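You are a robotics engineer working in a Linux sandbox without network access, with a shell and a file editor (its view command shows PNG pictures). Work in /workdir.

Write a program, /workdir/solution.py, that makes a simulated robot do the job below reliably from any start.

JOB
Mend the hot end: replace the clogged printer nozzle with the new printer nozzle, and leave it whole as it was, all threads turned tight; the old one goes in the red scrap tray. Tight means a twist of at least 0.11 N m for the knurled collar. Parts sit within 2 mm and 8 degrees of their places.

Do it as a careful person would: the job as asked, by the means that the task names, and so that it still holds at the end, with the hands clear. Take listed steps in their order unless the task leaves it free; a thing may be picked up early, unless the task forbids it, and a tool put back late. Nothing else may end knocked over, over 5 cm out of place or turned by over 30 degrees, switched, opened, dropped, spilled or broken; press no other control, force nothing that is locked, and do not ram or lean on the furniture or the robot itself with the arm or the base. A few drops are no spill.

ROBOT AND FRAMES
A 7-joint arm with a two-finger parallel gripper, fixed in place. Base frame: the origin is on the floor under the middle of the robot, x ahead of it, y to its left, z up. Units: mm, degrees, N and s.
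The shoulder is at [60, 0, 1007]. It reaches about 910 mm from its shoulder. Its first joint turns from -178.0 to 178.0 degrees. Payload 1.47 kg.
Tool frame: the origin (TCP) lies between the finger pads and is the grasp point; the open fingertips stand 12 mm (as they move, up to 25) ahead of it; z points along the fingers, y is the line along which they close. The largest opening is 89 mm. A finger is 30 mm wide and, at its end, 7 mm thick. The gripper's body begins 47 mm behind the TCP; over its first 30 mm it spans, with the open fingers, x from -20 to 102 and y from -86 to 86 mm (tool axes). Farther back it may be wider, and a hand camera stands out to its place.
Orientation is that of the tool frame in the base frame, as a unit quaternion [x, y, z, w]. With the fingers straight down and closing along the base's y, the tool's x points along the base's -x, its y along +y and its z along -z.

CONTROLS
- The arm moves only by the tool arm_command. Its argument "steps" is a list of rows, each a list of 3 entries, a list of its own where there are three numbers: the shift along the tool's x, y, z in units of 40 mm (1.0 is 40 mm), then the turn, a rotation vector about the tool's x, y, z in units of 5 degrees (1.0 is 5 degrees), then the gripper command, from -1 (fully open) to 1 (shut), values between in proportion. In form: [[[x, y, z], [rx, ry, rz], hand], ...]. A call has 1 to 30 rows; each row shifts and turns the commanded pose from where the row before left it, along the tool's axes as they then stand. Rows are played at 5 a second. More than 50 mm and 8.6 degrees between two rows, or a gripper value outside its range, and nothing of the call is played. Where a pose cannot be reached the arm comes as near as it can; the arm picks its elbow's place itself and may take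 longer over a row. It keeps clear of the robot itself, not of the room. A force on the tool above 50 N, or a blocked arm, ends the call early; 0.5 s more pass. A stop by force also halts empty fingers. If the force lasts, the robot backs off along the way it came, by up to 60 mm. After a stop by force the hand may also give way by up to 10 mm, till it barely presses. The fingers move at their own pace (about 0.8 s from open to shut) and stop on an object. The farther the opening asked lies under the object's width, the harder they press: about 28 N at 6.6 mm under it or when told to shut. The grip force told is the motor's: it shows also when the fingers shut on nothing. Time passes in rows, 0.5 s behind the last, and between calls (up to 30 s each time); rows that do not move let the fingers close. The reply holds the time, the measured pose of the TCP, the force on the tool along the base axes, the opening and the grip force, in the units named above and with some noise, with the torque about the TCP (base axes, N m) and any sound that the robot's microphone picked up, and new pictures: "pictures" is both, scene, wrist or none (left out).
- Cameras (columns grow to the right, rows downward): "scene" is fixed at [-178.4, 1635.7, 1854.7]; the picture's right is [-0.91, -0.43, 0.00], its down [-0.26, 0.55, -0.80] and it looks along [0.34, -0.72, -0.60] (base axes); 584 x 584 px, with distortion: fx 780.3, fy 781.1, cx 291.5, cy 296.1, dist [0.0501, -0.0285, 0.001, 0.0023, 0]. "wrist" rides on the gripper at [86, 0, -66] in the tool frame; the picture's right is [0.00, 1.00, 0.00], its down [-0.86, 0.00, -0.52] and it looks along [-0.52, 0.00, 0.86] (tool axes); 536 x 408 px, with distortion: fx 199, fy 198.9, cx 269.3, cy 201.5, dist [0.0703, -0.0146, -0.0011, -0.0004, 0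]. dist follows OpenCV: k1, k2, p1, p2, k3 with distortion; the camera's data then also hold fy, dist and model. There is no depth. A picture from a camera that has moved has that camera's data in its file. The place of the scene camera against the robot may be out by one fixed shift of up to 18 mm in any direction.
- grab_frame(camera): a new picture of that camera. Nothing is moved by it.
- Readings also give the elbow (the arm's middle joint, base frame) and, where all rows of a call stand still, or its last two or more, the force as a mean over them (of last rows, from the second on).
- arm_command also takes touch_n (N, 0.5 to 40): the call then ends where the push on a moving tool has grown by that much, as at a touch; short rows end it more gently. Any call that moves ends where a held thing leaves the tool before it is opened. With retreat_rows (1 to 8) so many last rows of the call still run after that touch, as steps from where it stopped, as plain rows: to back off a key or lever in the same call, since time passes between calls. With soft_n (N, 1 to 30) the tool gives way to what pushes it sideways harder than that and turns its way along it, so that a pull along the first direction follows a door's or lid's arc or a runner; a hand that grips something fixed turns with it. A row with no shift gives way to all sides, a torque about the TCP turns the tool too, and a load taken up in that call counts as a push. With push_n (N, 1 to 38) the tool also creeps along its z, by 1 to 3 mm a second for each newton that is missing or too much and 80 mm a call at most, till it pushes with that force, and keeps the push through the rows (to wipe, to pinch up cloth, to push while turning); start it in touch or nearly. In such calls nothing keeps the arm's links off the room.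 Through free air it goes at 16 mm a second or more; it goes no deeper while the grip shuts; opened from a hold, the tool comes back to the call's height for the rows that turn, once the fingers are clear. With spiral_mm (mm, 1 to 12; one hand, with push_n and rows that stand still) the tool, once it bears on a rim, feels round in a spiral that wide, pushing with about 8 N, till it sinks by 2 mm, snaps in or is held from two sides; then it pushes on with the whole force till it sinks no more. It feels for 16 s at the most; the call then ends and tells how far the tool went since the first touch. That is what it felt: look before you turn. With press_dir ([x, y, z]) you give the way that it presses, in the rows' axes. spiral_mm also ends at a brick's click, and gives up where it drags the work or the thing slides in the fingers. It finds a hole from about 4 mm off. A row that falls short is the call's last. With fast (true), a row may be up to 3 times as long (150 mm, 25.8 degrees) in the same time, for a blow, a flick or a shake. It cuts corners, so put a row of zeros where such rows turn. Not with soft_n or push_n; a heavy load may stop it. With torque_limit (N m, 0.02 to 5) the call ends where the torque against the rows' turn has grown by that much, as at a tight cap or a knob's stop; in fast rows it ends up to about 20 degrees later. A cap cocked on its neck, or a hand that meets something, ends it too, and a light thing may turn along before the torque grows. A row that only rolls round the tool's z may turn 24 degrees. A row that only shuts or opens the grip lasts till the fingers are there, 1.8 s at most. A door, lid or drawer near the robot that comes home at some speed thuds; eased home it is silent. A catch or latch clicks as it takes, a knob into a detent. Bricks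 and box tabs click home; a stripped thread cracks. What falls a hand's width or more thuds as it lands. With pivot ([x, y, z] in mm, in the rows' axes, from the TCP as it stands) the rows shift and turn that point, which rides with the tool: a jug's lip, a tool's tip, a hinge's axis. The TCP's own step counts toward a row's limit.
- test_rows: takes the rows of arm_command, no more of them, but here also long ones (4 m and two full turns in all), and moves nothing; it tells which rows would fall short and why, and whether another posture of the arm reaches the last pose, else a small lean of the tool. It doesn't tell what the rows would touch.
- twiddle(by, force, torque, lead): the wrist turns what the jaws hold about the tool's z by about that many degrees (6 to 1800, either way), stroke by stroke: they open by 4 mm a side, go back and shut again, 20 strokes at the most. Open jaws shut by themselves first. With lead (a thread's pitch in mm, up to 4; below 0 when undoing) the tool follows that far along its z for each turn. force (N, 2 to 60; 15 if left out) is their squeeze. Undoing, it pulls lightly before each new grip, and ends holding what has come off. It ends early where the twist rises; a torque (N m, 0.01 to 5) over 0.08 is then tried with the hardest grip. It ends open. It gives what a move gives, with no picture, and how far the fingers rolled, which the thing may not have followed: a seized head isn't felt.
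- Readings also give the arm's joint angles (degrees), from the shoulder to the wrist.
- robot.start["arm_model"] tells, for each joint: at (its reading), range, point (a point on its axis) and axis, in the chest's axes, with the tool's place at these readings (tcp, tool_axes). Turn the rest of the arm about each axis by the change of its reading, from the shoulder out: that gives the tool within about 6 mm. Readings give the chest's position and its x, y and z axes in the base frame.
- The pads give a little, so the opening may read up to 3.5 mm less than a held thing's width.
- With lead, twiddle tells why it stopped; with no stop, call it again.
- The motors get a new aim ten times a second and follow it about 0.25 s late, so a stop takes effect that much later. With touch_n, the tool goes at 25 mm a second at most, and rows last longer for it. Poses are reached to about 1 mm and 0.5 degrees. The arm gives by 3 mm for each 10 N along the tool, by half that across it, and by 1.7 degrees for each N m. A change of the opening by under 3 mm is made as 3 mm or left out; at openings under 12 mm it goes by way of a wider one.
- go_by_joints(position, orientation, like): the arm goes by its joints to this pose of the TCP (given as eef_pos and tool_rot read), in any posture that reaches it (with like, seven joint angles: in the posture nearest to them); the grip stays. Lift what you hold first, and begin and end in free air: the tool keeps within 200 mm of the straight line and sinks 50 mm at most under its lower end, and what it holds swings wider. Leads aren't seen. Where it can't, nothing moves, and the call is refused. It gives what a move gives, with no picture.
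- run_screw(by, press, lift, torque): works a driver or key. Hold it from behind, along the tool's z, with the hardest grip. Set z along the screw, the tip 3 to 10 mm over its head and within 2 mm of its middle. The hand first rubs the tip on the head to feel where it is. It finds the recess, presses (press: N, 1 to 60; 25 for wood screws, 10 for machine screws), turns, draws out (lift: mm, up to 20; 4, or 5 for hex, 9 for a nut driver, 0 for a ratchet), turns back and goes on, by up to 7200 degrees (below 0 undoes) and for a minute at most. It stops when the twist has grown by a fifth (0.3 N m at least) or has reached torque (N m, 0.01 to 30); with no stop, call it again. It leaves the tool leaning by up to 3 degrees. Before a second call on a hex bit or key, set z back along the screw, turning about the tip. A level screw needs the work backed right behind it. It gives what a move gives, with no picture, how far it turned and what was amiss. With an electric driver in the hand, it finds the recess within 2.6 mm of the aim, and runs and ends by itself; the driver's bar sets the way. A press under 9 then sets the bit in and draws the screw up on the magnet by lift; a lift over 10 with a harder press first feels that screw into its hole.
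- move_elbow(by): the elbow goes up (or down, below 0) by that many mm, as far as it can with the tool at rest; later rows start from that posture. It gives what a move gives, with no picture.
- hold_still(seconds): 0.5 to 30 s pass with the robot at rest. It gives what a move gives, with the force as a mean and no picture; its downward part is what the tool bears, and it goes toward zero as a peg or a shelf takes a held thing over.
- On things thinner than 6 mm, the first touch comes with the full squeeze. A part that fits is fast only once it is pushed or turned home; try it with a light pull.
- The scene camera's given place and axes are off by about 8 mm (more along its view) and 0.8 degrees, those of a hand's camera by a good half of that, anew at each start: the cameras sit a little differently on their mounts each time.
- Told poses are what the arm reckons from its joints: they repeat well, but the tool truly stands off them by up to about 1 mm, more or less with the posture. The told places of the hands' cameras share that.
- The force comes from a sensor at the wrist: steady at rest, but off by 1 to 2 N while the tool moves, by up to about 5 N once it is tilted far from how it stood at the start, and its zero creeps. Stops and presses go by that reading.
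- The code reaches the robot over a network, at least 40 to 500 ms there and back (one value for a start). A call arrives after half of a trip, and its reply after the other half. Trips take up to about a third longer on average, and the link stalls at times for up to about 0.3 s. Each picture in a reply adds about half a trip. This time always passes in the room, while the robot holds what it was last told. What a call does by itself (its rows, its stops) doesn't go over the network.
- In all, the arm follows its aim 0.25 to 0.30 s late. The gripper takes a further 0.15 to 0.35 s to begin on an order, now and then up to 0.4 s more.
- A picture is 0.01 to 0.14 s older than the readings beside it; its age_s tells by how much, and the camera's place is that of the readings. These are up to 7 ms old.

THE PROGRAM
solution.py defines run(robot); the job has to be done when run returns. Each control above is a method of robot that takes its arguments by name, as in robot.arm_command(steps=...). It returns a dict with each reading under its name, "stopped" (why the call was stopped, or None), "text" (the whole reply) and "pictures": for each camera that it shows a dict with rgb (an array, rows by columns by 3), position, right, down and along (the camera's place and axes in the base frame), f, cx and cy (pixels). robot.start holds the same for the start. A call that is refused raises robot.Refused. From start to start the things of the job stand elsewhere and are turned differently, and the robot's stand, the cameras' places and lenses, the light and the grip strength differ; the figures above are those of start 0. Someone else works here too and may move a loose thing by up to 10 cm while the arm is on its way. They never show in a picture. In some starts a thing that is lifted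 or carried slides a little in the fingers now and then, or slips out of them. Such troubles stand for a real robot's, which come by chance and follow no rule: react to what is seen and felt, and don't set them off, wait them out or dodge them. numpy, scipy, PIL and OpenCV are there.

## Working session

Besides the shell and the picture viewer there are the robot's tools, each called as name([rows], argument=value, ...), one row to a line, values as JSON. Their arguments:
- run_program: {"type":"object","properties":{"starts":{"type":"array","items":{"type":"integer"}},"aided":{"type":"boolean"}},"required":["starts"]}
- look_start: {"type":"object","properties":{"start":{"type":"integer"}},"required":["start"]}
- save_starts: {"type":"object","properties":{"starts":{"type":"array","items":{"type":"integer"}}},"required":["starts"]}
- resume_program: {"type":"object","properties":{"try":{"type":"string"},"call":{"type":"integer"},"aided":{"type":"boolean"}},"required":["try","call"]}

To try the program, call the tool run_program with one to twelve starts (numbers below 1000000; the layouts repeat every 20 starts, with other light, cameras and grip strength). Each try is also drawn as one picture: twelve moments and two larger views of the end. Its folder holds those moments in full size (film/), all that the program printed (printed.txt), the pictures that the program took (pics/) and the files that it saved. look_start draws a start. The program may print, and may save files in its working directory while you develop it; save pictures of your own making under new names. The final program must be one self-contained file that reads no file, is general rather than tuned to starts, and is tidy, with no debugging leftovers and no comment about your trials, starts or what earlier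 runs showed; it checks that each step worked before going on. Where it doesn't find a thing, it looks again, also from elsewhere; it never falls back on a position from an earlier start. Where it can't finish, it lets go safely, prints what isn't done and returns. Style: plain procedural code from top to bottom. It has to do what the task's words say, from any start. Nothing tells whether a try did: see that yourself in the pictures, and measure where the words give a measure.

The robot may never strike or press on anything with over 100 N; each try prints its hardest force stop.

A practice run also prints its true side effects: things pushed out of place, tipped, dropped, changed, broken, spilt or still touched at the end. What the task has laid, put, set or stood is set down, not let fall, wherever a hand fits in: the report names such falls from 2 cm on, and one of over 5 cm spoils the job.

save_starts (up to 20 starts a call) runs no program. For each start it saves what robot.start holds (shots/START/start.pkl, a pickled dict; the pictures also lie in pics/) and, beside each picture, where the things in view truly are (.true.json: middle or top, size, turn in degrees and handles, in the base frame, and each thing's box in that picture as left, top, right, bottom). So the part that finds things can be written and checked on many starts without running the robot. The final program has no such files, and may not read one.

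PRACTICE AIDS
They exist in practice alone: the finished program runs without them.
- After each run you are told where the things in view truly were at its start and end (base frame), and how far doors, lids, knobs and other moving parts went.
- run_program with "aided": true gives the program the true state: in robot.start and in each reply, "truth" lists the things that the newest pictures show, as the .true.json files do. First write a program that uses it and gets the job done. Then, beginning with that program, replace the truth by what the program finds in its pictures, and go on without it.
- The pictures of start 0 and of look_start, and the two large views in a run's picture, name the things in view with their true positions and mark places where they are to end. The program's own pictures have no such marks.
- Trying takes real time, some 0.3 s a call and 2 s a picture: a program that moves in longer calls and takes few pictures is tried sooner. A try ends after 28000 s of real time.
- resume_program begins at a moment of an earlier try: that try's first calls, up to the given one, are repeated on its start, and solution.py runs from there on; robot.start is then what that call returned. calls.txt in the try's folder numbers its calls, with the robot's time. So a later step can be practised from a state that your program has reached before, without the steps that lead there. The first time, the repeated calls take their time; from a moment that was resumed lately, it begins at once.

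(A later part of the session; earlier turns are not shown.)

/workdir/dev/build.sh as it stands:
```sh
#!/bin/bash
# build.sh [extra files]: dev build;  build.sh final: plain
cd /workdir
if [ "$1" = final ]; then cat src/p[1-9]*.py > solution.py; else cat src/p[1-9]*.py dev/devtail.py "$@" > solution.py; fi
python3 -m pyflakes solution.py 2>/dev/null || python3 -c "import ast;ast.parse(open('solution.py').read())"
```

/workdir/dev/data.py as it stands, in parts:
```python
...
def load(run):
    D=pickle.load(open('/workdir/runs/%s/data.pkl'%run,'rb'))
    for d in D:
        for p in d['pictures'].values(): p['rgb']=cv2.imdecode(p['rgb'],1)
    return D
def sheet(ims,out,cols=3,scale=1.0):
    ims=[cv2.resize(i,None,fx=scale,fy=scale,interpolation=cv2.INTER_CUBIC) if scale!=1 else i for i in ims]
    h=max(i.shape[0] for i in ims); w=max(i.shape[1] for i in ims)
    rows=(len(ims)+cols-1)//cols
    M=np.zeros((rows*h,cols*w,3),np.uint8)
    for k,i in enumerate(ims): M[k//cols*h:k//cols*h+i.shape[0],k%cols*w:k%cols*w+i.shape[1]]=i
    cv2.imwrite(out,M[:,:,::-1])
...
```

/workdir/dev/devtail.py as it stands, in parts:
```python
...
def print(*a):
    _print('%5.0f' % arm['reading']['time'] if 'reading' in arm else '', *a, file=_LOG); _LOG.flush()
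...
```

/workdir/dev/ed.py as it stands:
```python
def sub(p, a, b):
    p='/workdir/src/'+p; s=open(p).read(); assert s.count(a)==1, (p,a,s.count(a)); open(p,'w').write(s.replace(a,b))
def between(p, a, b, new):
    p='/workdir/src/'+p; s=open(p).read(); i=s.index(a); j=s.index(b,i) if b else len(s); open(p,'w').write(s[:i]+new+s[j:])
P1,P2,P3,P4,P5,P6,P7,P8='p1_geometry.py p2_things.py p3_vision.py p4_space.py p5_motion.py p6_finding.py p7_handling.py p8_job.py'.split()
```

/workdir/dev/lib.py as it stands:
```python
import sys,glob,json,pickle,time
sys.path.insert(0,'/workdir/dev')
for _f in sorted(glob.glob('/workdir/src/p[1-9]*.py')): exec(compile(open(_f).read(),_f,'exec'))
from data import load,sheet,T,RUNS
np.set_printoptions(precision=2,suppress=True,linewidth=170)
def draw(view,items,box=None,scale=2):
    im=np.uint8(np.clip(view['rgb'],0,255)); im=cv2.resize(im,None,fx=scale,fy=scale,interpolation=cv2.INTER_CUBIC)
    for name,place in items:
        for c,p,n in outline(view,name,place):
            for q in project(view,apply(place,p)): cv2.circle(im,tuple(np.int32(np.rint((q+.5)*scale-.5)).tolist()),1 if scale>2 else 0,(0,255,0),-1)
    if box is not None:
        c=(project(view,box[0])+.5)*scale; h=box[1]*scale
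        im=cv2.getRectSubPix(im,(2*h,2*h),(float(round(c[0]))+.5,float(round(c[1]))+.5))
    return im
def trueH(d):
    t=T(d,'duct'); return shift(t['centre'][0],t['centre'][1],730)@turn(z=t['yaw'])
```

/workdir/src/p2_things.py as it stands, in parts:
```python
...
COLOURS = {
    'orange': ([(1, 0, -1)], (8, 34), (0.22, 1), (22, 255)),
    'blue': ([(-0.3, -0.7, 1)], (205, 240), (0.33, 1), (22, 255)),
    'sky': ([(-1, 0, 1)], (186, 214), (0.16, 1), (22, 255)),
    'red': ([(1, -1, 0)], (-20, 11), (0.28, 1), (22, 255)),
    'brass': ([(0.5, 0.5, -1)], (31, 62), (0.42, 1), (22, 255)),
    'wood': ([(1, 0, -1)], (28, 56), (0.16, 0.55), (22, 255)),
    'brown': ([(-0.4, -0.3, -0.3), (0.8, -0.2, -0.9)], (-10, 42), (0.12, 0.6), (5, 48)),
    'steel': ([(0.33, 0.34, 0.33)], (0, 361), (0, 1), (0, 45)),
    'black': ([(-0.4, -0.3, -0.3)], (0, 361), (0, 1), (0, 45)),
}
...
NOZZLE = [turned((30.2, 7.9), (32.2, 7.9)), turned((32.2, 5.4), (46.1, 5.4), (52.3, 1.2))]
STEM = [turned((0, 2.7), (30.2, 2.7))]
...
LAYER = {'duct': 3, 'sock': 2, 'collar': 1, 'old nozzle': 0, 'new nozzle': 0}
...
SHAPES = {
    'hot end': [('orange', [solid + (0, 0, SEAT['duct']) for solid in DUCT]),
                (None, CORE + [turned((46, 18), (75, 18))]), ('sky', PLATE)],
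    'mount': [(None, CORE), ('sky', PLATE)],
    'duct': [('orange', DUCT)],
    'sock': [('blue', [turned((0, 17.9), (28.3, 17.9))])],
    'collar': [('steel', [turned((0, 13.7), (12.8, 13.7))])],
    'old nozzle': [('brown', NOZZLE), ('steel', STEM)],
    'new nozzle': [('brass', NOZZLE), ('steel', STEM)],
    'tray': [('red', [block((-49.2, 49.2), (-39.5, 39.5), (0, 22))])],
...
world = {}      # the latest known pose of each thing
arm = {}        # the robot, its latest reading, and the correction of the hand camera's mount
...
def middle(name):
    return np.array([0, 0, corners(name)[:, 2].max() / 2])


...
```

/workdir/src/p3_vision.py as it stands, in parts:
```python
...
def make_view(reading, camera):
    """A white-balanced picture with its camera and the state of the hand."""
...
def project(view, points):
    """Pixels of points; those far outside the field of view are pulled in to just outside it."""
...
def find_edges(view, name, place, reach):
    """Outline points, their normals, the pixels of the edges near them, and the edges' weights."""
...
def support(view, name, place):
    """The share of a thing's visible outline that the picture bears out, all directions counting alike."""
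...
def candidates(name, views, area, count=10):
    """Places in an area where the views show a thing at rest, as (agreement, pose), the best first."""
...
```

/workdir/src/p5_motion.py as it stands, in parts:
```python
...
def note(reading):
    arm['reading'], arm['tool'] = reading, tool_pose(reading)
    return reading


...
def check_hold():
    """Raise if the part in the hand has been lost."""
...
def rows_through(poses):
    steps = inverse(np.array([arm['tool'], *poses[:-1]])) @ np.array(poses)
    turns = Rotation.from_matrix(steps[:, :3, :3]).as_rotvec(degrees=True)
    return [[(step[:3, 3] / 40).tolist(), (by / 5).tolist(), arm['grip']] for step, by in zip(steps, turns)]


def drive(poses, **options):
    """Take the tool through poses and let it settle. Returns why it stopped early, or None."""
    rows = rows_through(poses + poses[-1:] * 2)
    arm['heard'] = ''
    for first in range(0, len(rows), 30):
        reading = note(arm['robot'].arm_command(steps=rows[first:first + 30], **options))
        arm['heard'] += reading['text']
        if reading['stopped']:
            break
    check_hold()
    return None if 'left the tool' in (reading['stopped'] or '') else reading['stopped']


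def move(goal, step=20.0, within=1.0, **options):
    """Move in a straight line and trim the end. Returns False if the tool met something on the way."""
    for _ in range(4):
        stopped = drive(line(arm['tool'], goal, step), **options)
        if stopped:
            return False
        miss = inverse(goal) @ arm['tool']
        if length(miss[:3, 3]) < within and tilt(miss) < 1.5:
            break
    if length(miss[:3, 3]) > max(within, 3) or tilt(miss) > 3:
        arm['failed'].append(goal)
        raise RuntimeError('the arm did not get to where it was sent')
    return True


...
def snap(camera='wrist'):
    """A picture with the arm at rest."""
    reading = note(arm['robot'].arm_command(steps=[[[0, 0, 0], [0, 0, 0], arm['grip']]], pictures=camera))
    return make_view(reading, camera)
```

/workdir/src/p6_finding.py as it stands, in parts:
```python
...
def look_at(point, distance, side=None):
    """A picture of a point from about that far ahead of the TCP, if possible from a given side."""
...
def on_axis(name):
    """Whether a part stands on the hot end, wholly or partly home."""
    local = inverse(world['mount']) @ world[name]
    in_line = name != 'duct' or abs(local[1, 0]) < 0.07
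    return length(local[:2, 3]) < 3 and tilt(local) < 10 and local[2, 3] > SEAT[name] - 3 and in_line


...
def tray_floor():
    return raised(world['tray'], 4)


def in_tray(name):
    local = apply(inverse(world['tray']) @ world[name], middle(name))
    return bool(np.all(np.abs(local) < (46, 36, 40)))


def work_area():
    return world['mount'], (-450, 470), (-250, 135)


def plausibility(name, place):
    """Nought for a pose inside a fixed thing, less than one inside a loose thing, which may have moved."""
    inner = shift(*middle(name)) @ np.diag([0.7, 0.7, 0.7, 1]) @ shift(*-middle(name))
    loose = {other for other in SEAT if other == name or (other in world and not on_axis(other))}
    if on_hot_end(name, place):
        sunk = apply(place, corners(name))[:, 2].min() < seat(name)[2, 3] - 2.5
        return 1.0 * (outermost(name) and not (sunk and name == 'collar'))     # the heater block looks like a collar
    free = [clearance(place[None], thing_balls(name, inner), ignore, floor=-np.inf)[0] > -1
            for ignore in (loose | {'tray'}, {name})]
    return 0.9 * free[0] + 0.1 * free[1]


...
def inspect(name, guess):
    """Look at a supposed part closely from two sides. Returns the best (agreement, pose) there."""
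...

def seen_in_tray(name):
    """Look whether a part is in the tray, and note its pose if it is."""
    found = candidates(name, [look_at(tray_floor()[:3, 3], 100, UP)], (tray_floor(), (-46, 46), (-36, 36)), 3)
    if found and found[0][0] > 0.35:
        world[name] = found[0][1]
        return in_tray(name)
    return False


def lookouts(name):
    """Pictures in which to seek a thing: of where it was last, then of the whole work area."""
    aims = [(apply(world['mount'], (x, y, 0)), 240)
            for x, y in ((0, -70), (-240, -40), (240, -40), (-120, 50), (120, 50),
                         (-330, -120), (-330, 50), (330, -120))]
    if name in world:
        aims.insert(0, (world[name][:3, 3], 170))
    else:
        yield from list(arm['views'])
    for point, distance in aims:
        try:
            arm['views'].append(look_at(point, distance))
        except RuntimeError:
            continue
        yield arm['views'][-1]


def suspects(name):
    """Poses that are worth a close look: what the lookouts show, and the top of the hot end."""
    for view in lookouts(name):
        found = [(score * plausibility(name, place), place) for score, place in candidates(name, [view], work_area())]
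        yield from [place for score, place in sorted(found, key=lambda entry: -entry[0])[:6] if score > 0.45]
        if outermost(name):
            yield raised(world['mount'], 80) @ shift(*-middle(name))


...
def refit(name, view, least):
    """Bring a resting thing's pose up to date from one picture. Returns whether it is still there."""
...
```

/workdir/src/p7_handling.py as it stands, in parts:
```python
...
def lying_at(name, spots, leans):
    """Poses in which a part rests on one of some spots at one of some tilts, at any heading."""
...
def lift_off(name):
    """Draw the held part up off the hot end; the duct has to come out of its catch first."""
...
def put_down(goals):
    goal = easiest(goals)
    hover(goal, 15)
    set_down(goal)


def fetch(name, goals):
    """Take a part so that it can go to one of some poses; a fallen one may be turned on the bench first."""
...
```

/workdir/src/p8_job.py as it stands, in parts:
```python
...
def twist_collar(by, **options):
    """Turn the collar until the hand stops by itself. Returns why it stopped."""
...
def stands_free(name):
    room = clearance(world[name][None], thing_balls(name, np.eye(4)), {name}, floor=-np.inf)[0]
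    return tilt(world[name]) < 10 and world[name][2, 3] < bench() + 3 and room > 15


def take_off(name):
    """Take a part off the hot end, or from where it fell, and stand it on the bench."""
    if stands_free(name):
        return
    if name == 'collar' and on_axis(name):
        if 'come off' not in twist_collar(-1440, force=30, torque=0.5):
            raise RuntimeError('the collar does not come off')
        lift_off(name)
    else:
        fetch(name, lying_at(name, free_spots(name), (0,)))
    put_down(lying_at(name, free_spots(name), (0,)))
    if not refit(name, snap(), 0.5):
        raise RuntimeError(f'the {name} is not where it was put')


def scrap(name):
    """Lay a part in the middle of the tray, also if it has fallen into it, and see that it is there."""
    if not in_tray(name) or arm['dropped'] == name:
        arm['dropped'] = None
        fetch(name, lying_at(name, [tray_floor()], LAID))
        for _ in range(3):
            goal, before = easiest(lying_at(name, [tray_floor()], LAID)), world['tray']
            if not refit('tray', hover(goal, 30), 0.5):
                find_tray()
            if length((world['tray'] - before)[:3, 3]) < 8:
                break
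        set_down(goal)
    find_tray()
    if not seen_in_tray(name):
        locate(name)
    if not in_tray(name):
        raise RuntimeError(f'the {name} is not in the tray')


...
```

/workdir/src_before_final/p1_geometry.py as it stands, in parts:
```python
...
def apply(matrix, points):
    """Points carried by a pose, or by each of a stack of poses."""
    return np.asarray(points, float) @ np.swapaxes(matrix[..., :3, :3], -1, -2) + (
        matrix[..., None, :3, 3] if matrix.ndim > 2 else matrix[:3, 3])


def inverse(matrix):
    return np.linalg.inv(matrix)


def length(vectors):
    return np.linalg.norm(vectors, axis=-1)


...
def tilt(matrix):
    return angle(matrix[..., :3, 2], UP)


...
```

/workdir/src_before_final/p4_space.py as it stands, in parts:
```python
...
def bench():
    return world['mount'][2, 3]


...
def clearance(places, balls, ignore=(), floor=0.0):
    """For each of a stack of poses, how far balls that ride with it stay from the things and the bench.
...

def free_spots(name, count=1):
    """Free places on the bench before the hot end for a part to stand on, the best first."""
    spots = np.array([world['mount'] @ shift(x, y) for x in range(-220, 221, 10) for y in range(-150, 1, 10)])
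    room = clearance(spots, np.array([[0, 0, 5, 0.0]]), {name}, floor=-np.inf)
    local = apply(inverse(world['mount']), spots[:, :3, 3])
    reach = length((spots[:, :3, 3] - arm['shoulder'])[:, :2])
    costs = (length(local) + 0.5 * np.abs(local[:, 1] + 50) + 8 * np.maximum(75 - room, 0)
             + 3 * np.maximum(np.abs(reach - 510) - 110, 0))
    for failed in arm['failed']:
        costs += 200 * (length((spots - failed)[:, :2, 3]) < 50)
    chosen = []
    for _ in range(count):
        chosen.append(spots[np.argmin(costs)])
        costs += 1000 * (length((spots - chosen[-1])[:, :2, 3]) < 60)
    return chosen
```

View /workdir/dev/m.png

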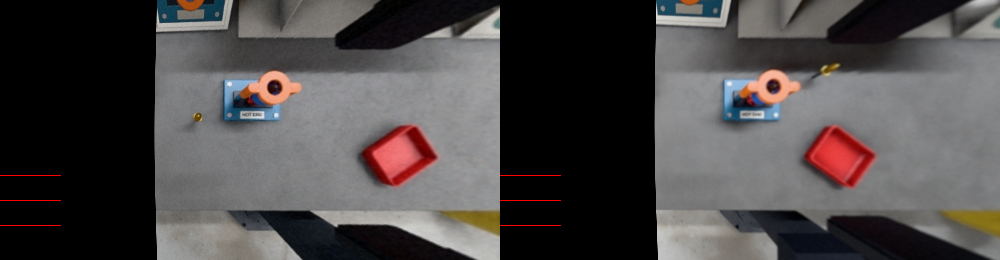

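```bash
cd /workdir && rm -rf src_before_final && cp -r src src_044 && cd dev && cat > w4.py <<'EOF'
from lib import *
import copy
from multiprocessing import Pool
base=copy.deepcopy(COLOURS); baseS=copy.deepcopy(SHAPES)
def variant(k):
    COLOURS.clear(); COLOURS.update(copy.deepcopy(base)); SHAPES.update(copy.deepcopy(baseS))
    c,h,s,ch=COLOURS['brown']
    if k>=1: s=(0.12,0.95)
    if k>=2:
        c=c+[(-0.5,0.25,0.25)]
    if k>=3:
        COLOURS['stem']=([(0.33,0.34,0.33),(-0.33,-0.34,-0.33),(-0.5,0.25,0.25)],)+COLOURS['steel'][1:]
        for n in ('old nozzle','new nozzle'): SHAPES[n]=[SHAPES[n][0],('stem',STEM)]
    COLOURS['brown']=(c,h,s,ch)
def job(r):
    D=load(r); out=[]
    pos=[d for d in D if 'seen_in_tray' in d['tag']][:2]
    neg=[d for d in D if d['tag'].startswith('look_at') and 'tray' in d['world'] and d['world'].get('old nozzle',np.eye(4))[2,3]>760 and np.hypot(*(d['world']['old nozzle']-d['world']['mount'])[:2,3])<3][:1]
    neg+=[d for d in D if d['tag'].startswith('see_in_hand') and d['held'][0]=='old nozzle'][:0]
    for kind,ds in (('+',pos),('-',neg)):
        for d in ds:
            row=[]
            for k in range(4):
                variant(k); arm['mount']=d['mount']; world.clear(); world.update(d['world']); v=make_view(d,'wrist')
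                f=candidates('old nozzle',[v],(tray_floor(),(-46,46),(-36,36)),3)
                row.append((round(float(f[0][0]),2),round(tilt(f[0][1]))) if f else (0,0))
            out.append((kind,r,row))
    return out
if __name__=='__main__':
    rs=sorted(p.split('/')[-2] for p in glob.glob('/workdir/runs/04[235]_*/data.pkl'))
    with Pool(4) as P: res=sum(P.map(job,rs),[])
    for kind in '+-':
        A=np.array([[x[0] for x in row] for k,r,row in res if k==kind]); print(kind,len(A),'min',A.min(0),'10%',np.percentile(A,10,axis=0),'med',np.median(A,0),'max',A.max(0))
    for k,r,row in res:
        if '043' in r or '103' in r:
            if k=='+': print(k,r,row)
EOF
nproc; time python3 w4.py
```

```text
2
+ 14 min [0.21 0.45 0.46 0.48] 10% [0.44 0.49 0.51 0.54] med [0.62 0.62 0.65 0.66] max [0.73 0.74 0.73 0.77]
- 18 min [0. 0. 0. 0.] 10% [0. 0. 0. 0.] med [0. 0. 0. 0.] max [0.26 0.26 0.08 0.08]
+ 043_start73 [(0.63, 78), (0.63, 78), (0.64, 78), (0.64, 78)]
+ 043_start73 [(0.59, 135), (0.59, 135), (0.61, 78), (0.61, 78)]
+ 043_start74 [(0.73, 78), (0.73, 78), (0.73, 78), (0.77, 78)]
+ 043_start74 [(0.71, 78), (0.71, 78), (0.71, 78), (0.74, 78)]
+ 043_start76 [(0.68, 78), (0.68, 78), (0.68, 78), (0.73, 78)]
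+ 043_start76 [(0.66, 78), (0.66, 78), (0.67, 78), (0.7, 78)]
+ 043_start78 [(0.58, 135), (0.58, 135), (0.59, 135), (0.59, 135)]
+ 043_start78 [(0.52, 135), (0.53, 135), (0.54, 58), (0.53, 58)]
+ 043_start82 [(0.7, 78), (0.69, 78), (0.7, 78), (0.75, 78)]
+ 043_start82 [(0.72, 78), (0.74, 78), (0.72, 78), (0.75, 78)]
+ 043_start85 [(0.62, 78), (0.62, 78), (0.65, 78), (0.67, 78)]
+ 043_start85 [(0.6, 78), (0.6, 78), (0.64, 78), (0.65, 78)]
+ 045_start103 [(0.41, 118), (0.47, 98), (0.5, 118), (0.57, 98)]
+ 045_start103 [(0.21, 78), (0.45, 98), (0.46, 118), (0.48, 98)]
real	1m37.793s
user	3m11.545s
sys	0m0.726s
```

```bash
cd /workdir/dev && cat > w5.py <<'EOF'
from w4 import *
import w4, lib
def job2(a):
    r,i,name,k=a
    variant(k); D=load(r); d=D[i]; arm['mount']=d['mount']; world.clear(); world.update(d['world'])
    vs=[make_view(D[i],'wrist'),make_view(D[i+1],'wrist')]; it=iter(vs)
    lib.look_at=lambda *a,**k: next(it)
    s,p=inspect(name,d['world'][name])
    return (r[4:],i,name,k,round(float(s),2),round(tilt(p)),apply(inverse(world['mount'])@p,middle(name)).round().tolist(),[round(float(support(v,name,p)),2) for v in vs])
if __name__=='__main__':
    D=load('045_start103'); idx=[i for i,d in enumerate(D[:-1]) if 'inspect' in d['tag'] and 'inspect' in D[i+1]['tag'] and 'old nozzle' in d['world'] and 'inspect' not in D[i-1]['tag'] and np.hypot(*(d['world']['old nozzle']-d['world']['tray'])[:2,3])<70]
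    print(idx)
    with Pool(2) as P:
        for x in P.map(job2,[('045_start103',i,'old nozzle',k) for i in idx[:4] for k in (0,1,3)]): print(x)
EOF
time python3 w5.py
```

```text
[37, 47, 150]
('start103', 37, 'old nozzle', 0, 0.46, 119, [168.0, -105.0, 18.0], [0.51, 0.0])
('start103', 37, 'old nozzle', 1, 0.51, 98, [182.0, -112.0, 9.0], [0.57, 0.0])
('start103', 37, 'old nozzle', 3, 0.73, 98, [182.0, -112.0, 9.0], [0.81, 0.0])
('start103', 47, 'old nozzle', 0, 0.4, 98, [173.0, -110.0, 12.0], [0.36, 0.44])
('start103', 47, 'old nozzle', 1, 0.42, 98, [173.0, -110.0, 12.0], [0.37, 0.46])
('start103', 47, 'old nozzle', 3, 0.6, 98, [173.0, -109.0, 13.0], [0.59, 0.62])
('start103', 150, 'old nozzle', 0, 0.39, 98, [174.0, -109.0, 9.0], [0.49, 0.39])
('start103', 150, 'old nozzle', 1, 0.42, 93, [173.0, -110.0, 10.0], [0.48, 0.45])
('start103', 150, 'old nozzle', 3, 0.53, 91, [174.0, -109.0, 9.0], [0.66, 0.51])
real	0m38.962s
user	1m5.322s
sys	0m0.299s
```

```bash
cd /workdir/dev && cat > w6.py <<'EOF'
from w4 import *
import lib
variant(3); D=load('045_start103'); ims=[]
for i in (47,150):
    d=D[i]; arm['mount']=d['mount']; world.clear(); world.update(d['world']); name='old nozzle'
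    vs=[make_view(D[i],'wrist'),make_view(D[i+1],'wrist')]; it=iter(vs); lib.look_at=lambda *a,**k: next(it)
    s,p=inspect(name,d['world'][name])
    for v in vs:
        c=apply(p,middle(name)); im=draw(v,[],box=(c,36),scale=6)
        full=cv2.resize(np.uint8(np.clip(v['rgb'],0,255)),None,fx=6,fy=6,interpolation=cv2.INTER_CUBIC)
        pts,n,e,w=find_edges(v,name,p,2.0)
        for q,ee,ww in zip(project(v,apply(p,pts)),e,w):
            cv2.circle(full,tuple(np.int32(np.rint((q+.5)*6-.5)).tolist()),1,(0,255,0),-1)
            if ww>0: cv2.circle(full,tuple(np.int32(np.rint((ee+.5)*6-.5)).tolist()),2,(0,int(255*ww),255),-1)
        cc=(project(v,c)+.5)*6
        ims.append(cv2.getRectSubPix(full,(432,432),(float(cc[0]),float(cc[1]))))
sheet(ims,'m.png',4)
EOF
python3 w6.py
```

```text
(no output)
```

View /workdir/dev/m.png

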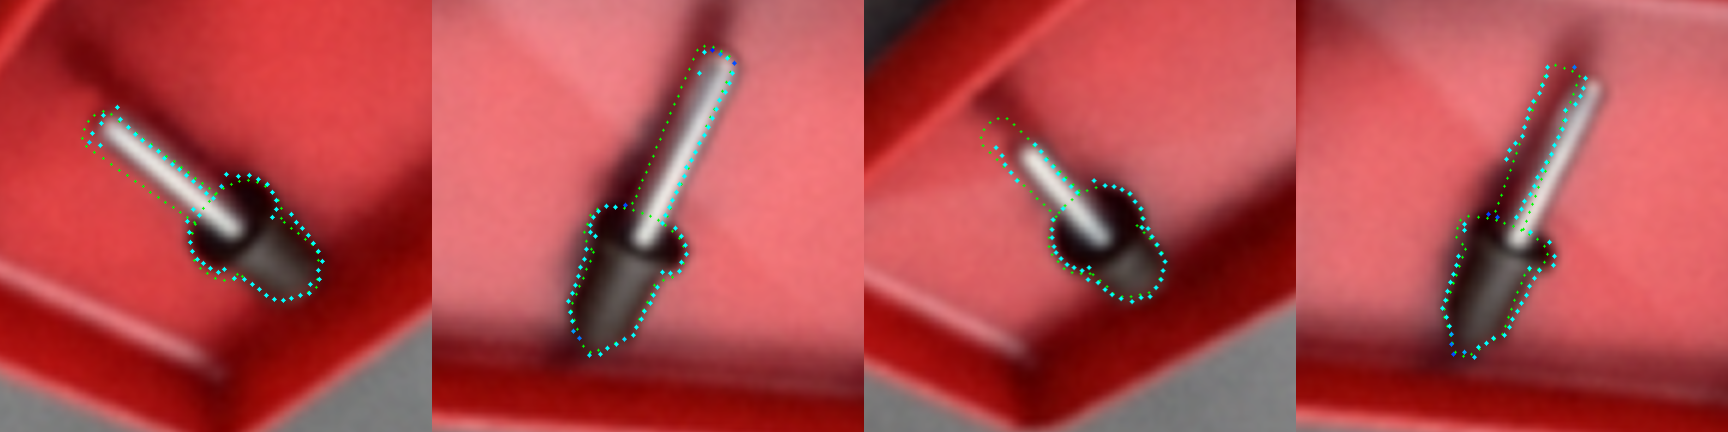

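```bash
cd /workdir/dev && cat > w7.py <<'EOF'
import w4, w5
from w5 import *
v0=w4.variant
def variant2(k):
    v0(3)
    L=(0.33,0.34,0.33); N=tuple(-x for x in L)
    head,stem={3:((-.5,.25,.25),(-.5,.25,.25)),4:((-1,.5,.5),(-1,.5,.5)),5:((-.5,.25,.25),(-1,.5,.5)),6:((-.5,.25,.25),(-1,1,1)),7:((-.5,.25,.25),(-1.5,1,1))}[k]
    COLOURS['brown'][0][-1]=head; COLOURS['stem'][0][-1]=stem
w5.variant=variant2
if __name__=='__main__':
    with Pool(2) as P:
        for x in P.map(job2,[('045_start103',i,'old nozzle',k) for i in (47,150) for k in (3,4,5,6,7)]): print(x[1],x[3:])
EOF
python3 w7.py
```

```text
47 (3, 0.6, 98, [173.0, -109.0, 13.0], [0.59, 0.62])
47 (4, 0.64, 98, [172.0, -109.0, 12.0], [0.63, 0.66])
47 (5, 0.61, 98, [172.0, -109.0, 12.0], [0.6, 0.62])
47 (6, 0.6, 98, [172.0, -108.0, 12.0], [0.63, 0.58])
47 (7, 0.64, 98, [172.0, -109.0, 12.0], [0.65, 0.64])
150 (3, 0.53, 91, [174.0, -109.0, 9.0], [0.66, 0.51])
150 (4, 0.59, 90, [174.0, -109.0, 9.0], [0.68, 0.6])
150 (5, 0.61, 98, [172.0, -108.0, 13.0], [0.62, 0.61])
150 (6, 0.6, 98, [172.0, -108.0, 12.0], [0.59, 0.61])
150 (7, 0.64, 98, [172.0, -108.0, 12.0], [0.63, 0.66])
```

```bash
cd /workdir/dev && cat > e_.py <<'EOF'
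from ed import *
sub(P2, """    'brown': ([(-0.4, -0.3, -0.3), (0.8, -0.2, -0.9)], (-10, 42), (0.12, 0.6), (5, 48)),
    'steel': ([(0.33, 0.34, 0.33)], (0, 361), (0, 1), (0, 45)),
""", """    'brown': ([(-0.4, -0.3, -0.3), (0.8, -0.2, -0.9), (-0.5, 0.25, 0.25)], (-10, 42), (0.12, 0.95), (5, 48)),
    'steel': ([(0.33, 0.34, 0.33)], (0, 361), (0, 1), (0, 45)),
    'silver': ([(0.33, 0.34, 0.33), (-0.33, -0.34, -0.33), (-1.5, 1, 1)], (0, 361), (0, 1), (0, 45)),
""")
sub(P2, "[('brown', NOZZLE), ('steel', STEM)]", "[('brown', NOZZLE), ('silver', STEM)]")
sub(P2, "[('brass', NOZZLE), ('steel', STEM)]", "[('brass', NOZZLE), ('silver', STEM)]")

between(P5, "def drive(poses", "def move(goal", '''def drive(poses, **options):
    """Take the tool through poses and let it settle. Returns why it was stopped, or None.

    Each row starts where the last one ended, so the rest is given up once the tool is off its path.
    """
    poses = poses + poses[-1:] * 2
    rows = rows_through(poses)
    arm['heard'] = ''
    for first in range(0, len(rows), 30):
        reading = note(arm['robot'].arm_command(steps=rows[first:first + 30], **options))
        arm['heard'] += reading['text']
        miss = inverse(poses[:first + 30][-1]) @ arm['tool']
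        if reading['stopped'] or length(miss[:3, 3]) > 8 or np.abs(miss[:3, :3] - np.eye(3)).max() > 0.04:
            break
    check_hold()
    return None if 'left the tool' in (reading['stopped'] or '') else reading['stopped']


''')

between(P6, "def seen_in_tray", "def lookouts", '''def seen_in_tray(name):
    """Look whether a part is in the tray, from above and then from the sides, and note its pose if it is."""
    for side in ((0, 0, 1), (1, -0.5, 2), (-1, -0.5, 2)):
        view = look_at(tray_floor()[:3, 3], 100, world['mount'][:3, :3] @ side)
        found = candidates(name, [view], (tray_floor(), (-46, 46), (-36, 36)), 3)
        if found and found[0][0] > 0.35:
            world[name] = found[0][1]
            return in_tray(name)
    return False


''')
between(P6, "def work_area", "def plausibility", '''def work_area():
    return world['mount'], (-450, 470), (-250, 135)


def in_work_area(place):
    frame, xs, ys = work_area()
    x, y, _ = apply(inverse(frame), place[:3, 3])
    return xs[0] - 30 < x < xs[1] + 30 and ys[0] - 30 < y < ys[1] + 30


''')
sub(P6, """        found = [(score * plausibility(name, place), place) for score, place in candidates(name, [view], work_area())]
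""", """        found = [(score * plausibility(name, place), place)
                 for score, place in candidates(name, [view], work_area()) if in_work_area(place)]
""")

sub(P4, '''def free_spots(name, count=1):
    """Free places on the bench before the hot end for a part to stand on, the best first."""''',
'''def free_spots(name, count, apart=60):
    """Free places on the bench before the hot end for a part to stand on, the best first."""''')
sub(P4, "[:, :2, 3]) < 60)", "[:, :2, 3]) < apart)")
between(P8, "def take_off", "def scrap", '''def parking(name):
    """Poses for a part on the bench. The spot farthest from the edge is left for the collar, which rolls easily."""
    return lying_at(name, free_spots(name, LAYER[name], apart=115)[-1:], (0,))


def take_off(name):
    """Take a part off the hot end, or from where it fell, and stand it on the bench."""
    if stands_free(name):
        return
    if name == 'collar' and on_axis(name):
        if 'come off' not in twist_collar(-1440, force=30, torque=0.5):
            raise RuntimeError('the collar does not come off')
        lift_off(name)
    else:
        fetch(name, parking(name))
    put_down(parking(name))
    if not refit(name, snap(), 0.5):
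        raise RuntimeError(f'the {name} is not where it was put')


''')
EOF
python3 e_.py && grep -n 'free_spots' ../src/*.py && cat > w8.py <<'EOF'
from lib import *
import lib
rs=sorted(p.split('/')[-2] for p in glob.glob('/workdir/runs/0[34][2359]_*/data.pkl') if p.split('/')[-2][:3] in ('039','042','043','045'))
for r in rs:
    D=load(r); d=[d for d in D if d['tag'].startswith('see_in_hand')][0]
    world.clear(); world.update(d['world']); arm.update(mount=d['mount'],failed=[],heading=d['heading'],shoulder=np.array([d['chest position'][0]+60,d['chest position'][1],d['chest position'][2]]))
    st=pickle.loads(list(pickle.load(open('/workdir/runs/%s/states.pkl'%r,'rb')).values())[30])[1]; arm['shoulder']=st['shoulder']
    loc=lambda p:(inverse(world['mount'])@p)[:2,3].round().astype(int).tolist()
    out=[]
    for n in ('duct','sock','collar'):
        s=free_spots(n,LAYER[n],115)[-1]; world[n]=s; out.append((n,loc(s),round(length((s[:3,3]-arm['shoulder'])[:2])),round(clearance(s[None],np.array([[0,0,5,0.]]),{n},floor=-np.inf)[0])))
    print(r[4:],'tray',loc(world['tray']),'new',loc(world['new nozzle']),*['%s %s r%d c%d'%o for o in out])
EOF
python3 w8.py
```

```text
../src/p4_space.py:95:def free_spots(name, count, apart=60):
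../src/p7_handling.py:100:    now, spots = tilt(world[name]), free_spots(name, 5)
../src/p8_job.py:37:    return lying_at(name, free_spots(name, LAYER[name], apart=115)[-1:], (0,))
../src/p8_job.py:172:            put_down(lying_at(name, free_spots(name, 3), RESTS[name] + TIPS.get(name, ())))
start53 tray [243, -17] new [-155, -5] duct [120, -80] r503 c76 sock [-120, -80] r607 c76 collar [0, -120] r509 c80
start54 tray [303, -36] new [-182, -65] duct [-130, 0] r623 c75 sock [0, -120] r447 c80 collar [130, -50] r441 c76
start55 tray [200, -56] new [-88, -102] duct [-170, -140] r561 c83 sock [0, -120] r447 c80 collar [-130, -30] r601 c75
start56 tray [209, -102] new [22, -159] duct [80, -110] r484 c66 sock [130, 0] r510 c70 collar [-50, -120] r596 c75
start57 tray [283, -108] new [-108, -36] duct [-120, -120] r532 c79 sock [0, -120] r446 c80 collar [130, -50] r441 c76
start58 tray [174, -95] new [-53, -68] duct [-170, -150] r575 c131 sock [10, -120] r458 c77 collar [-130, -40] r613 c75
start59 tray [313, -72] new [107, 82] duct [0, -120] r462 c80 sock [130, -50] r404 c76 collar [-130, -50] r609 c76
start60 tray [286, -53] new [-367, -114] duct [-120, -80] r611 c76 sock [0, -120] r489 c80 collar [130, -50] r442 c76
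start61 tray [282, -105] new [-142, -94] duct [-130, -10] r670 c75 sock [0, -120] r508 c80 collar [130, -50] r528 c76
start62 tray [262, -20] new [-72, 62] duct [190, -150] r438 c92 sock [0, -120] r604 c80 collar [130, -50] r552 c76
start63 tray [168, -109] new [123, 48] duct [220, 0] r406 c79 sock [0, -120] r411 c80 collar [-130, -50] r555 c76
start64 tray [210, 12] new [-155, -73] duct [-120, -150] r587 c79 sock [120, -80] r479 c76 collar [0, -120] r517 c80
start65 tray [189, -21] new [-95, 98] duct [120, -120] r546 c80 sock [0, -120] r509 c80 collar [-130, -50] r569 c76
start66 tray [249, -131] new [-131, -125] duct [0, -120] r418 c80 sock [130, -10] r404 c75 collar [-130, -40] r571 c75
start67 tray [182, -4] new [-83, -37] duct [100, -60] r394 c48 sock [-120, -110] r511 c75 collar [0, -120] r411 c80
start68 tray [250, 42] new [-252, 70] duct [-120, -80] r611 c76 sock [0, -120] r489 c80 collar [130, -50] r442 c76
start69 tray [249, -100] new [55, -152] duct [-130, -70] r619 c81 sock [-20, -120] r503 c75 collar [130, -30] r484 c75
start70 tray [268, -40] new [-121, -8] duct [10, -110] r381 c70 sock [-110, -90] r455 c74 collar [130, -50] r416 c76
start71 tray [192, -117] new [-90, 38] duct [0, -120] r449 c80 sock [130, -20] r438 c75 collar [-130, -50] r595 c76
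start72 tray [281, -81] new [-140, -11] duct [-120, -90] r471 c76 sock [0, -120] r450 c80 collar [130, -50] r557 c76
start73 tray [242, -17] new [-156, -6] duct [120, -80] r502 c76 sock [-120, -80] r608 c76 collar [0, -120] r509 c80
start74 tray [303, -36] new [-182, -67] duct [-130, 0] r624 c75 sock [0, -120] r448 c80 collar [130, -50] r440 c76
start76 tray [208, -102] new [22, -159] duct [80, -110] r484 c64 sock [130, 0] r509 c69 collar [-50, -120] r597 c75
start78 tray [175, -95] new [-53, -67] duct [-170, -150] r575 c130 sock [10, -120] r458 c78 collar [-130, -40] r613 c75
start82 tray [263, -20] new [-71, 63] duct [190, -150] r439 c92 sock [0, -120] r603 c80 collar [130, -50] r553 c76
start85 tray [189, -25] new [-94, 99] duct [120, -120] r548 c77 sock [0, -120] r510 c80 collar [-130, -50] r568 c76
start103 tray [167, -110] new [124, 46] duct [210, 0] r410 c75 sock [0, -120] r411 c80 collar [-130, -50] r555 c76
start97 tray [282, -108] new [-107, -38] duct [-120, -120] r533 c79 sock [0, -120] r447 c80 collar [130, -50] r439 c76
```

```bash
cd /workdir/dev && cat > e_.py <<'EOF'
from ed import *
between(P8, "def parking", "def take_off", '''def parking(name):
    """Poses for a part on the bench. The best spot is left for the collar, which easily rolls over the edge."""
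    spots = free_spots(name, 2, apart=110)
    return lying_at(name, spots[:1] if name == 'collar' else spots[1:], (0,))


''')
EOF
python3 e_.py && sed -i "s/s=free_spots(n,LAYER\[n\],115)\[-1\]/s=free_spots(n,2,110)[0 if n=='collar' else 1]/" w8.py && python3 w8.py | sed -n 1,20p
```

```text
start53 tray [243, -17] new [-155, -5] duct [-120, -80] r607 c76 sock [120, -80] r503 c76 collar [0, -120] r509 c80
start54 tray [303, -36] new [-182, -65] duct [0, -120] r447 c80 sock [-130, 0] r623 c75 collar [130, -50] r441 c76
start55 tray [200, -56] new [-88, -102] duct [0, -120] r447 c80 sock [-160, -140] r552 c75 collar [-130, -30] r601 c75
start56 tray [209, -102] new [22, -159] duct [130, 0] r510 c70 sock [80, -100] r489 c65 collar [-50, -120] r596 c75
start57 tray [283, -108] new [-108, -36] duct [0, -120] r446 c80 sock [-120, -120] r532 c79 collar [130, -50] r441 c76
start58 tray [174, -95] new [-53, -68] duct [10, -120] r458 c77 sock [-100, -150] r518 c75 collar [-130, -40] r613 c75
start59 tray [313, -72] new [107, 82] duct [130, -50] r404 c76 sock [0, -120] r462 c80 collar [-130, -50] r609 c76
start60 tray [286, -53] new [-367, -114] duct [0, -120] r489 c80 sock [-120, -80] r611 c76 collar [130, -50] r442 c76
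start61 tray [282, -105] new [-142, -94] duct [0, -120] r508 c80 sock [-130, -10] r670 c75 collar [130, -50] r528 c76
start62 tray [262, -20] new [-72, 62] duct [0, -120] r604 c80 sock [180, -150] r445 c95 collar [130, -50] r552 c76
start63 tray [168, -109] new [123, 48] duct [0, -120] r411 c80 sock [220, 0] r406 c79 collar [-130, -50] r555 c76
start64 tray [210, 12] new [-155, -73] duct [120, -80] r479 c76 sock [-110, -140] r585 c74 collar [0, -120] r517 c80
start65 tray [189, -21] new [-95, 98] duct [0, -120] r509 c80 sock [120, -120] r546 c80 collar [-130, -50] r569 c76
start66 tray [249, -131] new [-131, -125] duct [130, -10] r404 c75 sock [0, -120] r418 c80 collar [-130, -40] r571 c75
start67 tray [182, -4] new [-83, -37] duct [-120, -110] r511 c75 sock [-140, 0] r595 c62 collar [0, -120] r411 c80
start68 tray [250, 42] new [-252, 70] duct [0, -120] r489 c80 sock [-120, -80] r611 c76 collar [130, -50] r442 c76
start69 tray [249, -100] new [55, -152] duct [-20, -120] r503 c75 sock [-130, -70] r619 c81 collar [130, -30] r484 c75
start70 tray [268, -40] new [-121, -8] duct [-110, -90] r455 c74 sock [0, -110] r385 c70 collar [130, -50] r416 c76
start71 tray [192, -117] new [-90, 38] duct [130, -20] r438 c75 sock [0, -120] r449 c80 collar [-130, -50] r595 c76
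start72 tray [281, -81] new [-140, -11] duct [0, -120] r450 c80 sock [-110, -90] r470 c74 collar [130, -50] r557 c76
```

```bash
cd /workdir && cat > solution.py <<'EOF'
import re
def run(robot):
    g = lambda gap: 1 - 2 * gap / 89
    def gap(v):
        r = robot.arm_command(steps=[[[0, 0, 0], [0, 0, 0], g(v)]])
        m = re.search(r'limit at (\d+)', r['stopped'] or '')
        return (m.group(1) + '!' if m else '-'), r
    y0 = robot.start['eef_pos'][0]; z0 = robot.start['eef_pos'][2]; x0 = robot.start['eef_pos'][1]; r = robot.start
    for off in (0, 1, -2, 2):
        out = []
        for stages in ((28,), (35, 28), (39, 35, 28), (38, 28)) * 2:
            for _ in range(2):
                p = r['eef_pos']
                r = robot.arm_command(steps=[[[(x0 - p[1]) / 40, (y0 + off - p[0]) / 40, (p[2] - z0) / 40], [0, 0, 0], g(58)]] + [[[0, 0, 0], [0, 0, 0], g(58)]] * 2)
            at = r['eef_pos'][0]; res = ''
            for s in stages:
                t, r = gap(s); res += t
            out.append('%s@%.1f:%s g%.0f' % (stages[0], at - y0, res, r['grasp_force']))
            _, r = gap(58)
        print(off, out)
EOF
```

```text
(no output)
```

resume_program(try="044_start103", call=55)

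```text
start 103: the program ran to its end; ended at 366 s after 160 calls; force stops 0; side effects: none; picture: runs/061_start103/film.png
truly, at the start (base frame, mm): new printer nozzle middle [506.0, 177.0, 756.0], turned 8.0 degrees; blue silicone sock middle [460.0, 300.0, 791.0], turned -90.0 degrees; orange cooling duct middle [460.0, 300.0, 798.0], turned -90.0 degrees; clogged printer nozzle middle [460.0, 300.0, 793.0], turned -90.0 degrees; red scrap tray top [351.0, 134.0, 734.0], turned -126.0 degrees; red scrap tray middle [351.0, 134.0, 741.0], turned -126.0 degrees; control unit leaflet middle [681.0, 115.0, 863.0], turned 90.0 degrees
truly, at the end (base frame, mm): new printer nozzle middle [506.0, 177.0, 756.0], turned 8.0 degrees; blue silicone sock middle [461.0, 300.0, 791.0], turned -99.0 degrees; orange cooling duct middle [410.0, 431.0, 748.0], turned -90.0 degrees; clogged printer nozzle middle [460.0, 300.0, 793.0], turned -90.0 degrees; red scrap tray top [351.0, 134.0, 734.0], turned -126.0 degrees; red scrap tray middle [351.0, 134.0, 741.0], turned -126.0 degrees; nozzle stand middle [470.0, 560.0, 748.0], turned -90.0 degrees; control unit leaflet middle [681.0, 115.0, 863.0], turned 90.0 degrees; hot end leaflet middle [700.0, 528.0, 850.0], turned -92.0 degrees; power supply middle [890.0, 300.0, 758.0], turned 90.0 degrees; stepper driver middle [859.0, 116.0, 749.0], turned 90.0 degrees
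0 ['28@0.0:- g20', '35@0.1:-- g20', '39@0.2:--- g20', '38@-0.8:-- g20', '28@0.4:- g19', '35@-0.1:-- g20', '39@0.7:--- g20', '38@0.1:-- g20']
1 ['28@0.9:- g20', '35@1.4:-- g21', '39@1.6:--- g20', '38@0.5:-- g19', '28@1.0:- g19', '35@1.2:-- g20', '39@0.6:--- g20', '38@0.6:-- g19']
-2 ['28@-2.3:- g20', '35@-2.7:-- g20', '39@-1.9:--- g20', '38@-2.0:-- g20', '28@-2.2:- g20', '35@-2.0:-- g21', '39@-1.8:--- g21', '38@-1.9:-- g20']
2 ['28@1.7:- g20', '35@2.1:-- g21', '39@1.8:--- g20', '38@1.6:-- g19', '28@2.3:- g19', '35@0.8:-- g20', '39@1.8:--- g20', '38@1.8:-- g19']
```

```bash
cd /workdir && dev/build.sh final && cd dev && cat > w9.py <<'EOF'
from lib import *
import lib, copy
from multiprocessing import Pool
new=(copy.deepcopy(COLOURS),copy.deepcopy(SHAPES))
ns={}; exec(open('/workdir/src_044/p1_geometry.py').read()+open('/workdir/src_044/p2_things.py').read(),ns); old=(ns['COLOURS'],ns['SHAPES'])
def job(r):
    D=load(r); name='new nozzle'
    idx=[i for i,d in enumerate(D[:-1]) if 'inspect' in d['tag'] and 'inspect' in D[i+1]['tag']][:1]
    row=[]
    for C,S in (old,new):
        COLOURS.update(C); SHAPES.update(S); i=idx[0]; d=D[i]; arm['mount']=d['mount']; world.clear(); world.update(d['world'])
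        it=iter([make_view(D[i],'wrist'),make_view(D[i+1],'wrist')]); lib.look_at=lambda *a,**k: next(it)
        s,p=inspect(name,d['world'][name]); row.append((s,p))
    return r[4:],round(float(row[0][0]),2),round(float(row[1][0]),2),round(float(length((row[0][1]-row[1][1])[:3,3])),2),round(tilt(row[1][1]))
if __name__=='__main__':
    rs=sorted(p.split('/')[-2] for p in glob.glob('/workdir/runs/0[34]*/data.pkl') if p.split('/')[-2][:3] in ('039','042','045'))
    with Pool(2) as P: print(*P.map(job,rs),sep='\n')
EOF
time python3 w9.py
```

```text
('start53', 0.91, 0.91, 0.0, 0)
('start54', 0.94, 0.94, 0.0, 0)
('start55', 0.95, 0.95, 0.0, 0)
('start56', 0.95, 0.95, 0.0, 0)
('start57', 0.91, 0.91, 0.0, 0)
('start58', 0.92, 0.92, 0.0, 0)
('start59', 0.91, 0.91, 0.01, 0)
('start60', 0.94, 0.94, 0.0, 0)
('start61', 0.97, 0.97, 0.0, 0)
('start62', 0.9, 0.9, 0.0, 0)
('start63', 0.87, 0.87, 0.0, 0)
('start64', 0.92, 0.92, 0.0, 0)
('start65', 0.95, 0.95, 0.0, 0)
('start66', 0.96, 0.96, 0.0, 0)
('start67', 0.93, 0.93, 0.0, 0)
('start68', 0.87, 0.87, 0.0, 0)
('start69', 0.99, 0.99, 0.0, 0)
('start70', 0.97, 0.97, 0.0, 0)
('start71', 0.96, 0.96, 0.0, 0)
('start72', 0.96, 0.96, 0.0, 0)
('start103', 0.89, 0.89, 0.0, 0)
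('start97', 0.93, 0.93, 0.0, 0)
real	0m41.767s
user	1m21.244s
sys	0m0.688s
```

```bash
cd /workdir && dev/build.sh
```

```text
(no output)
```

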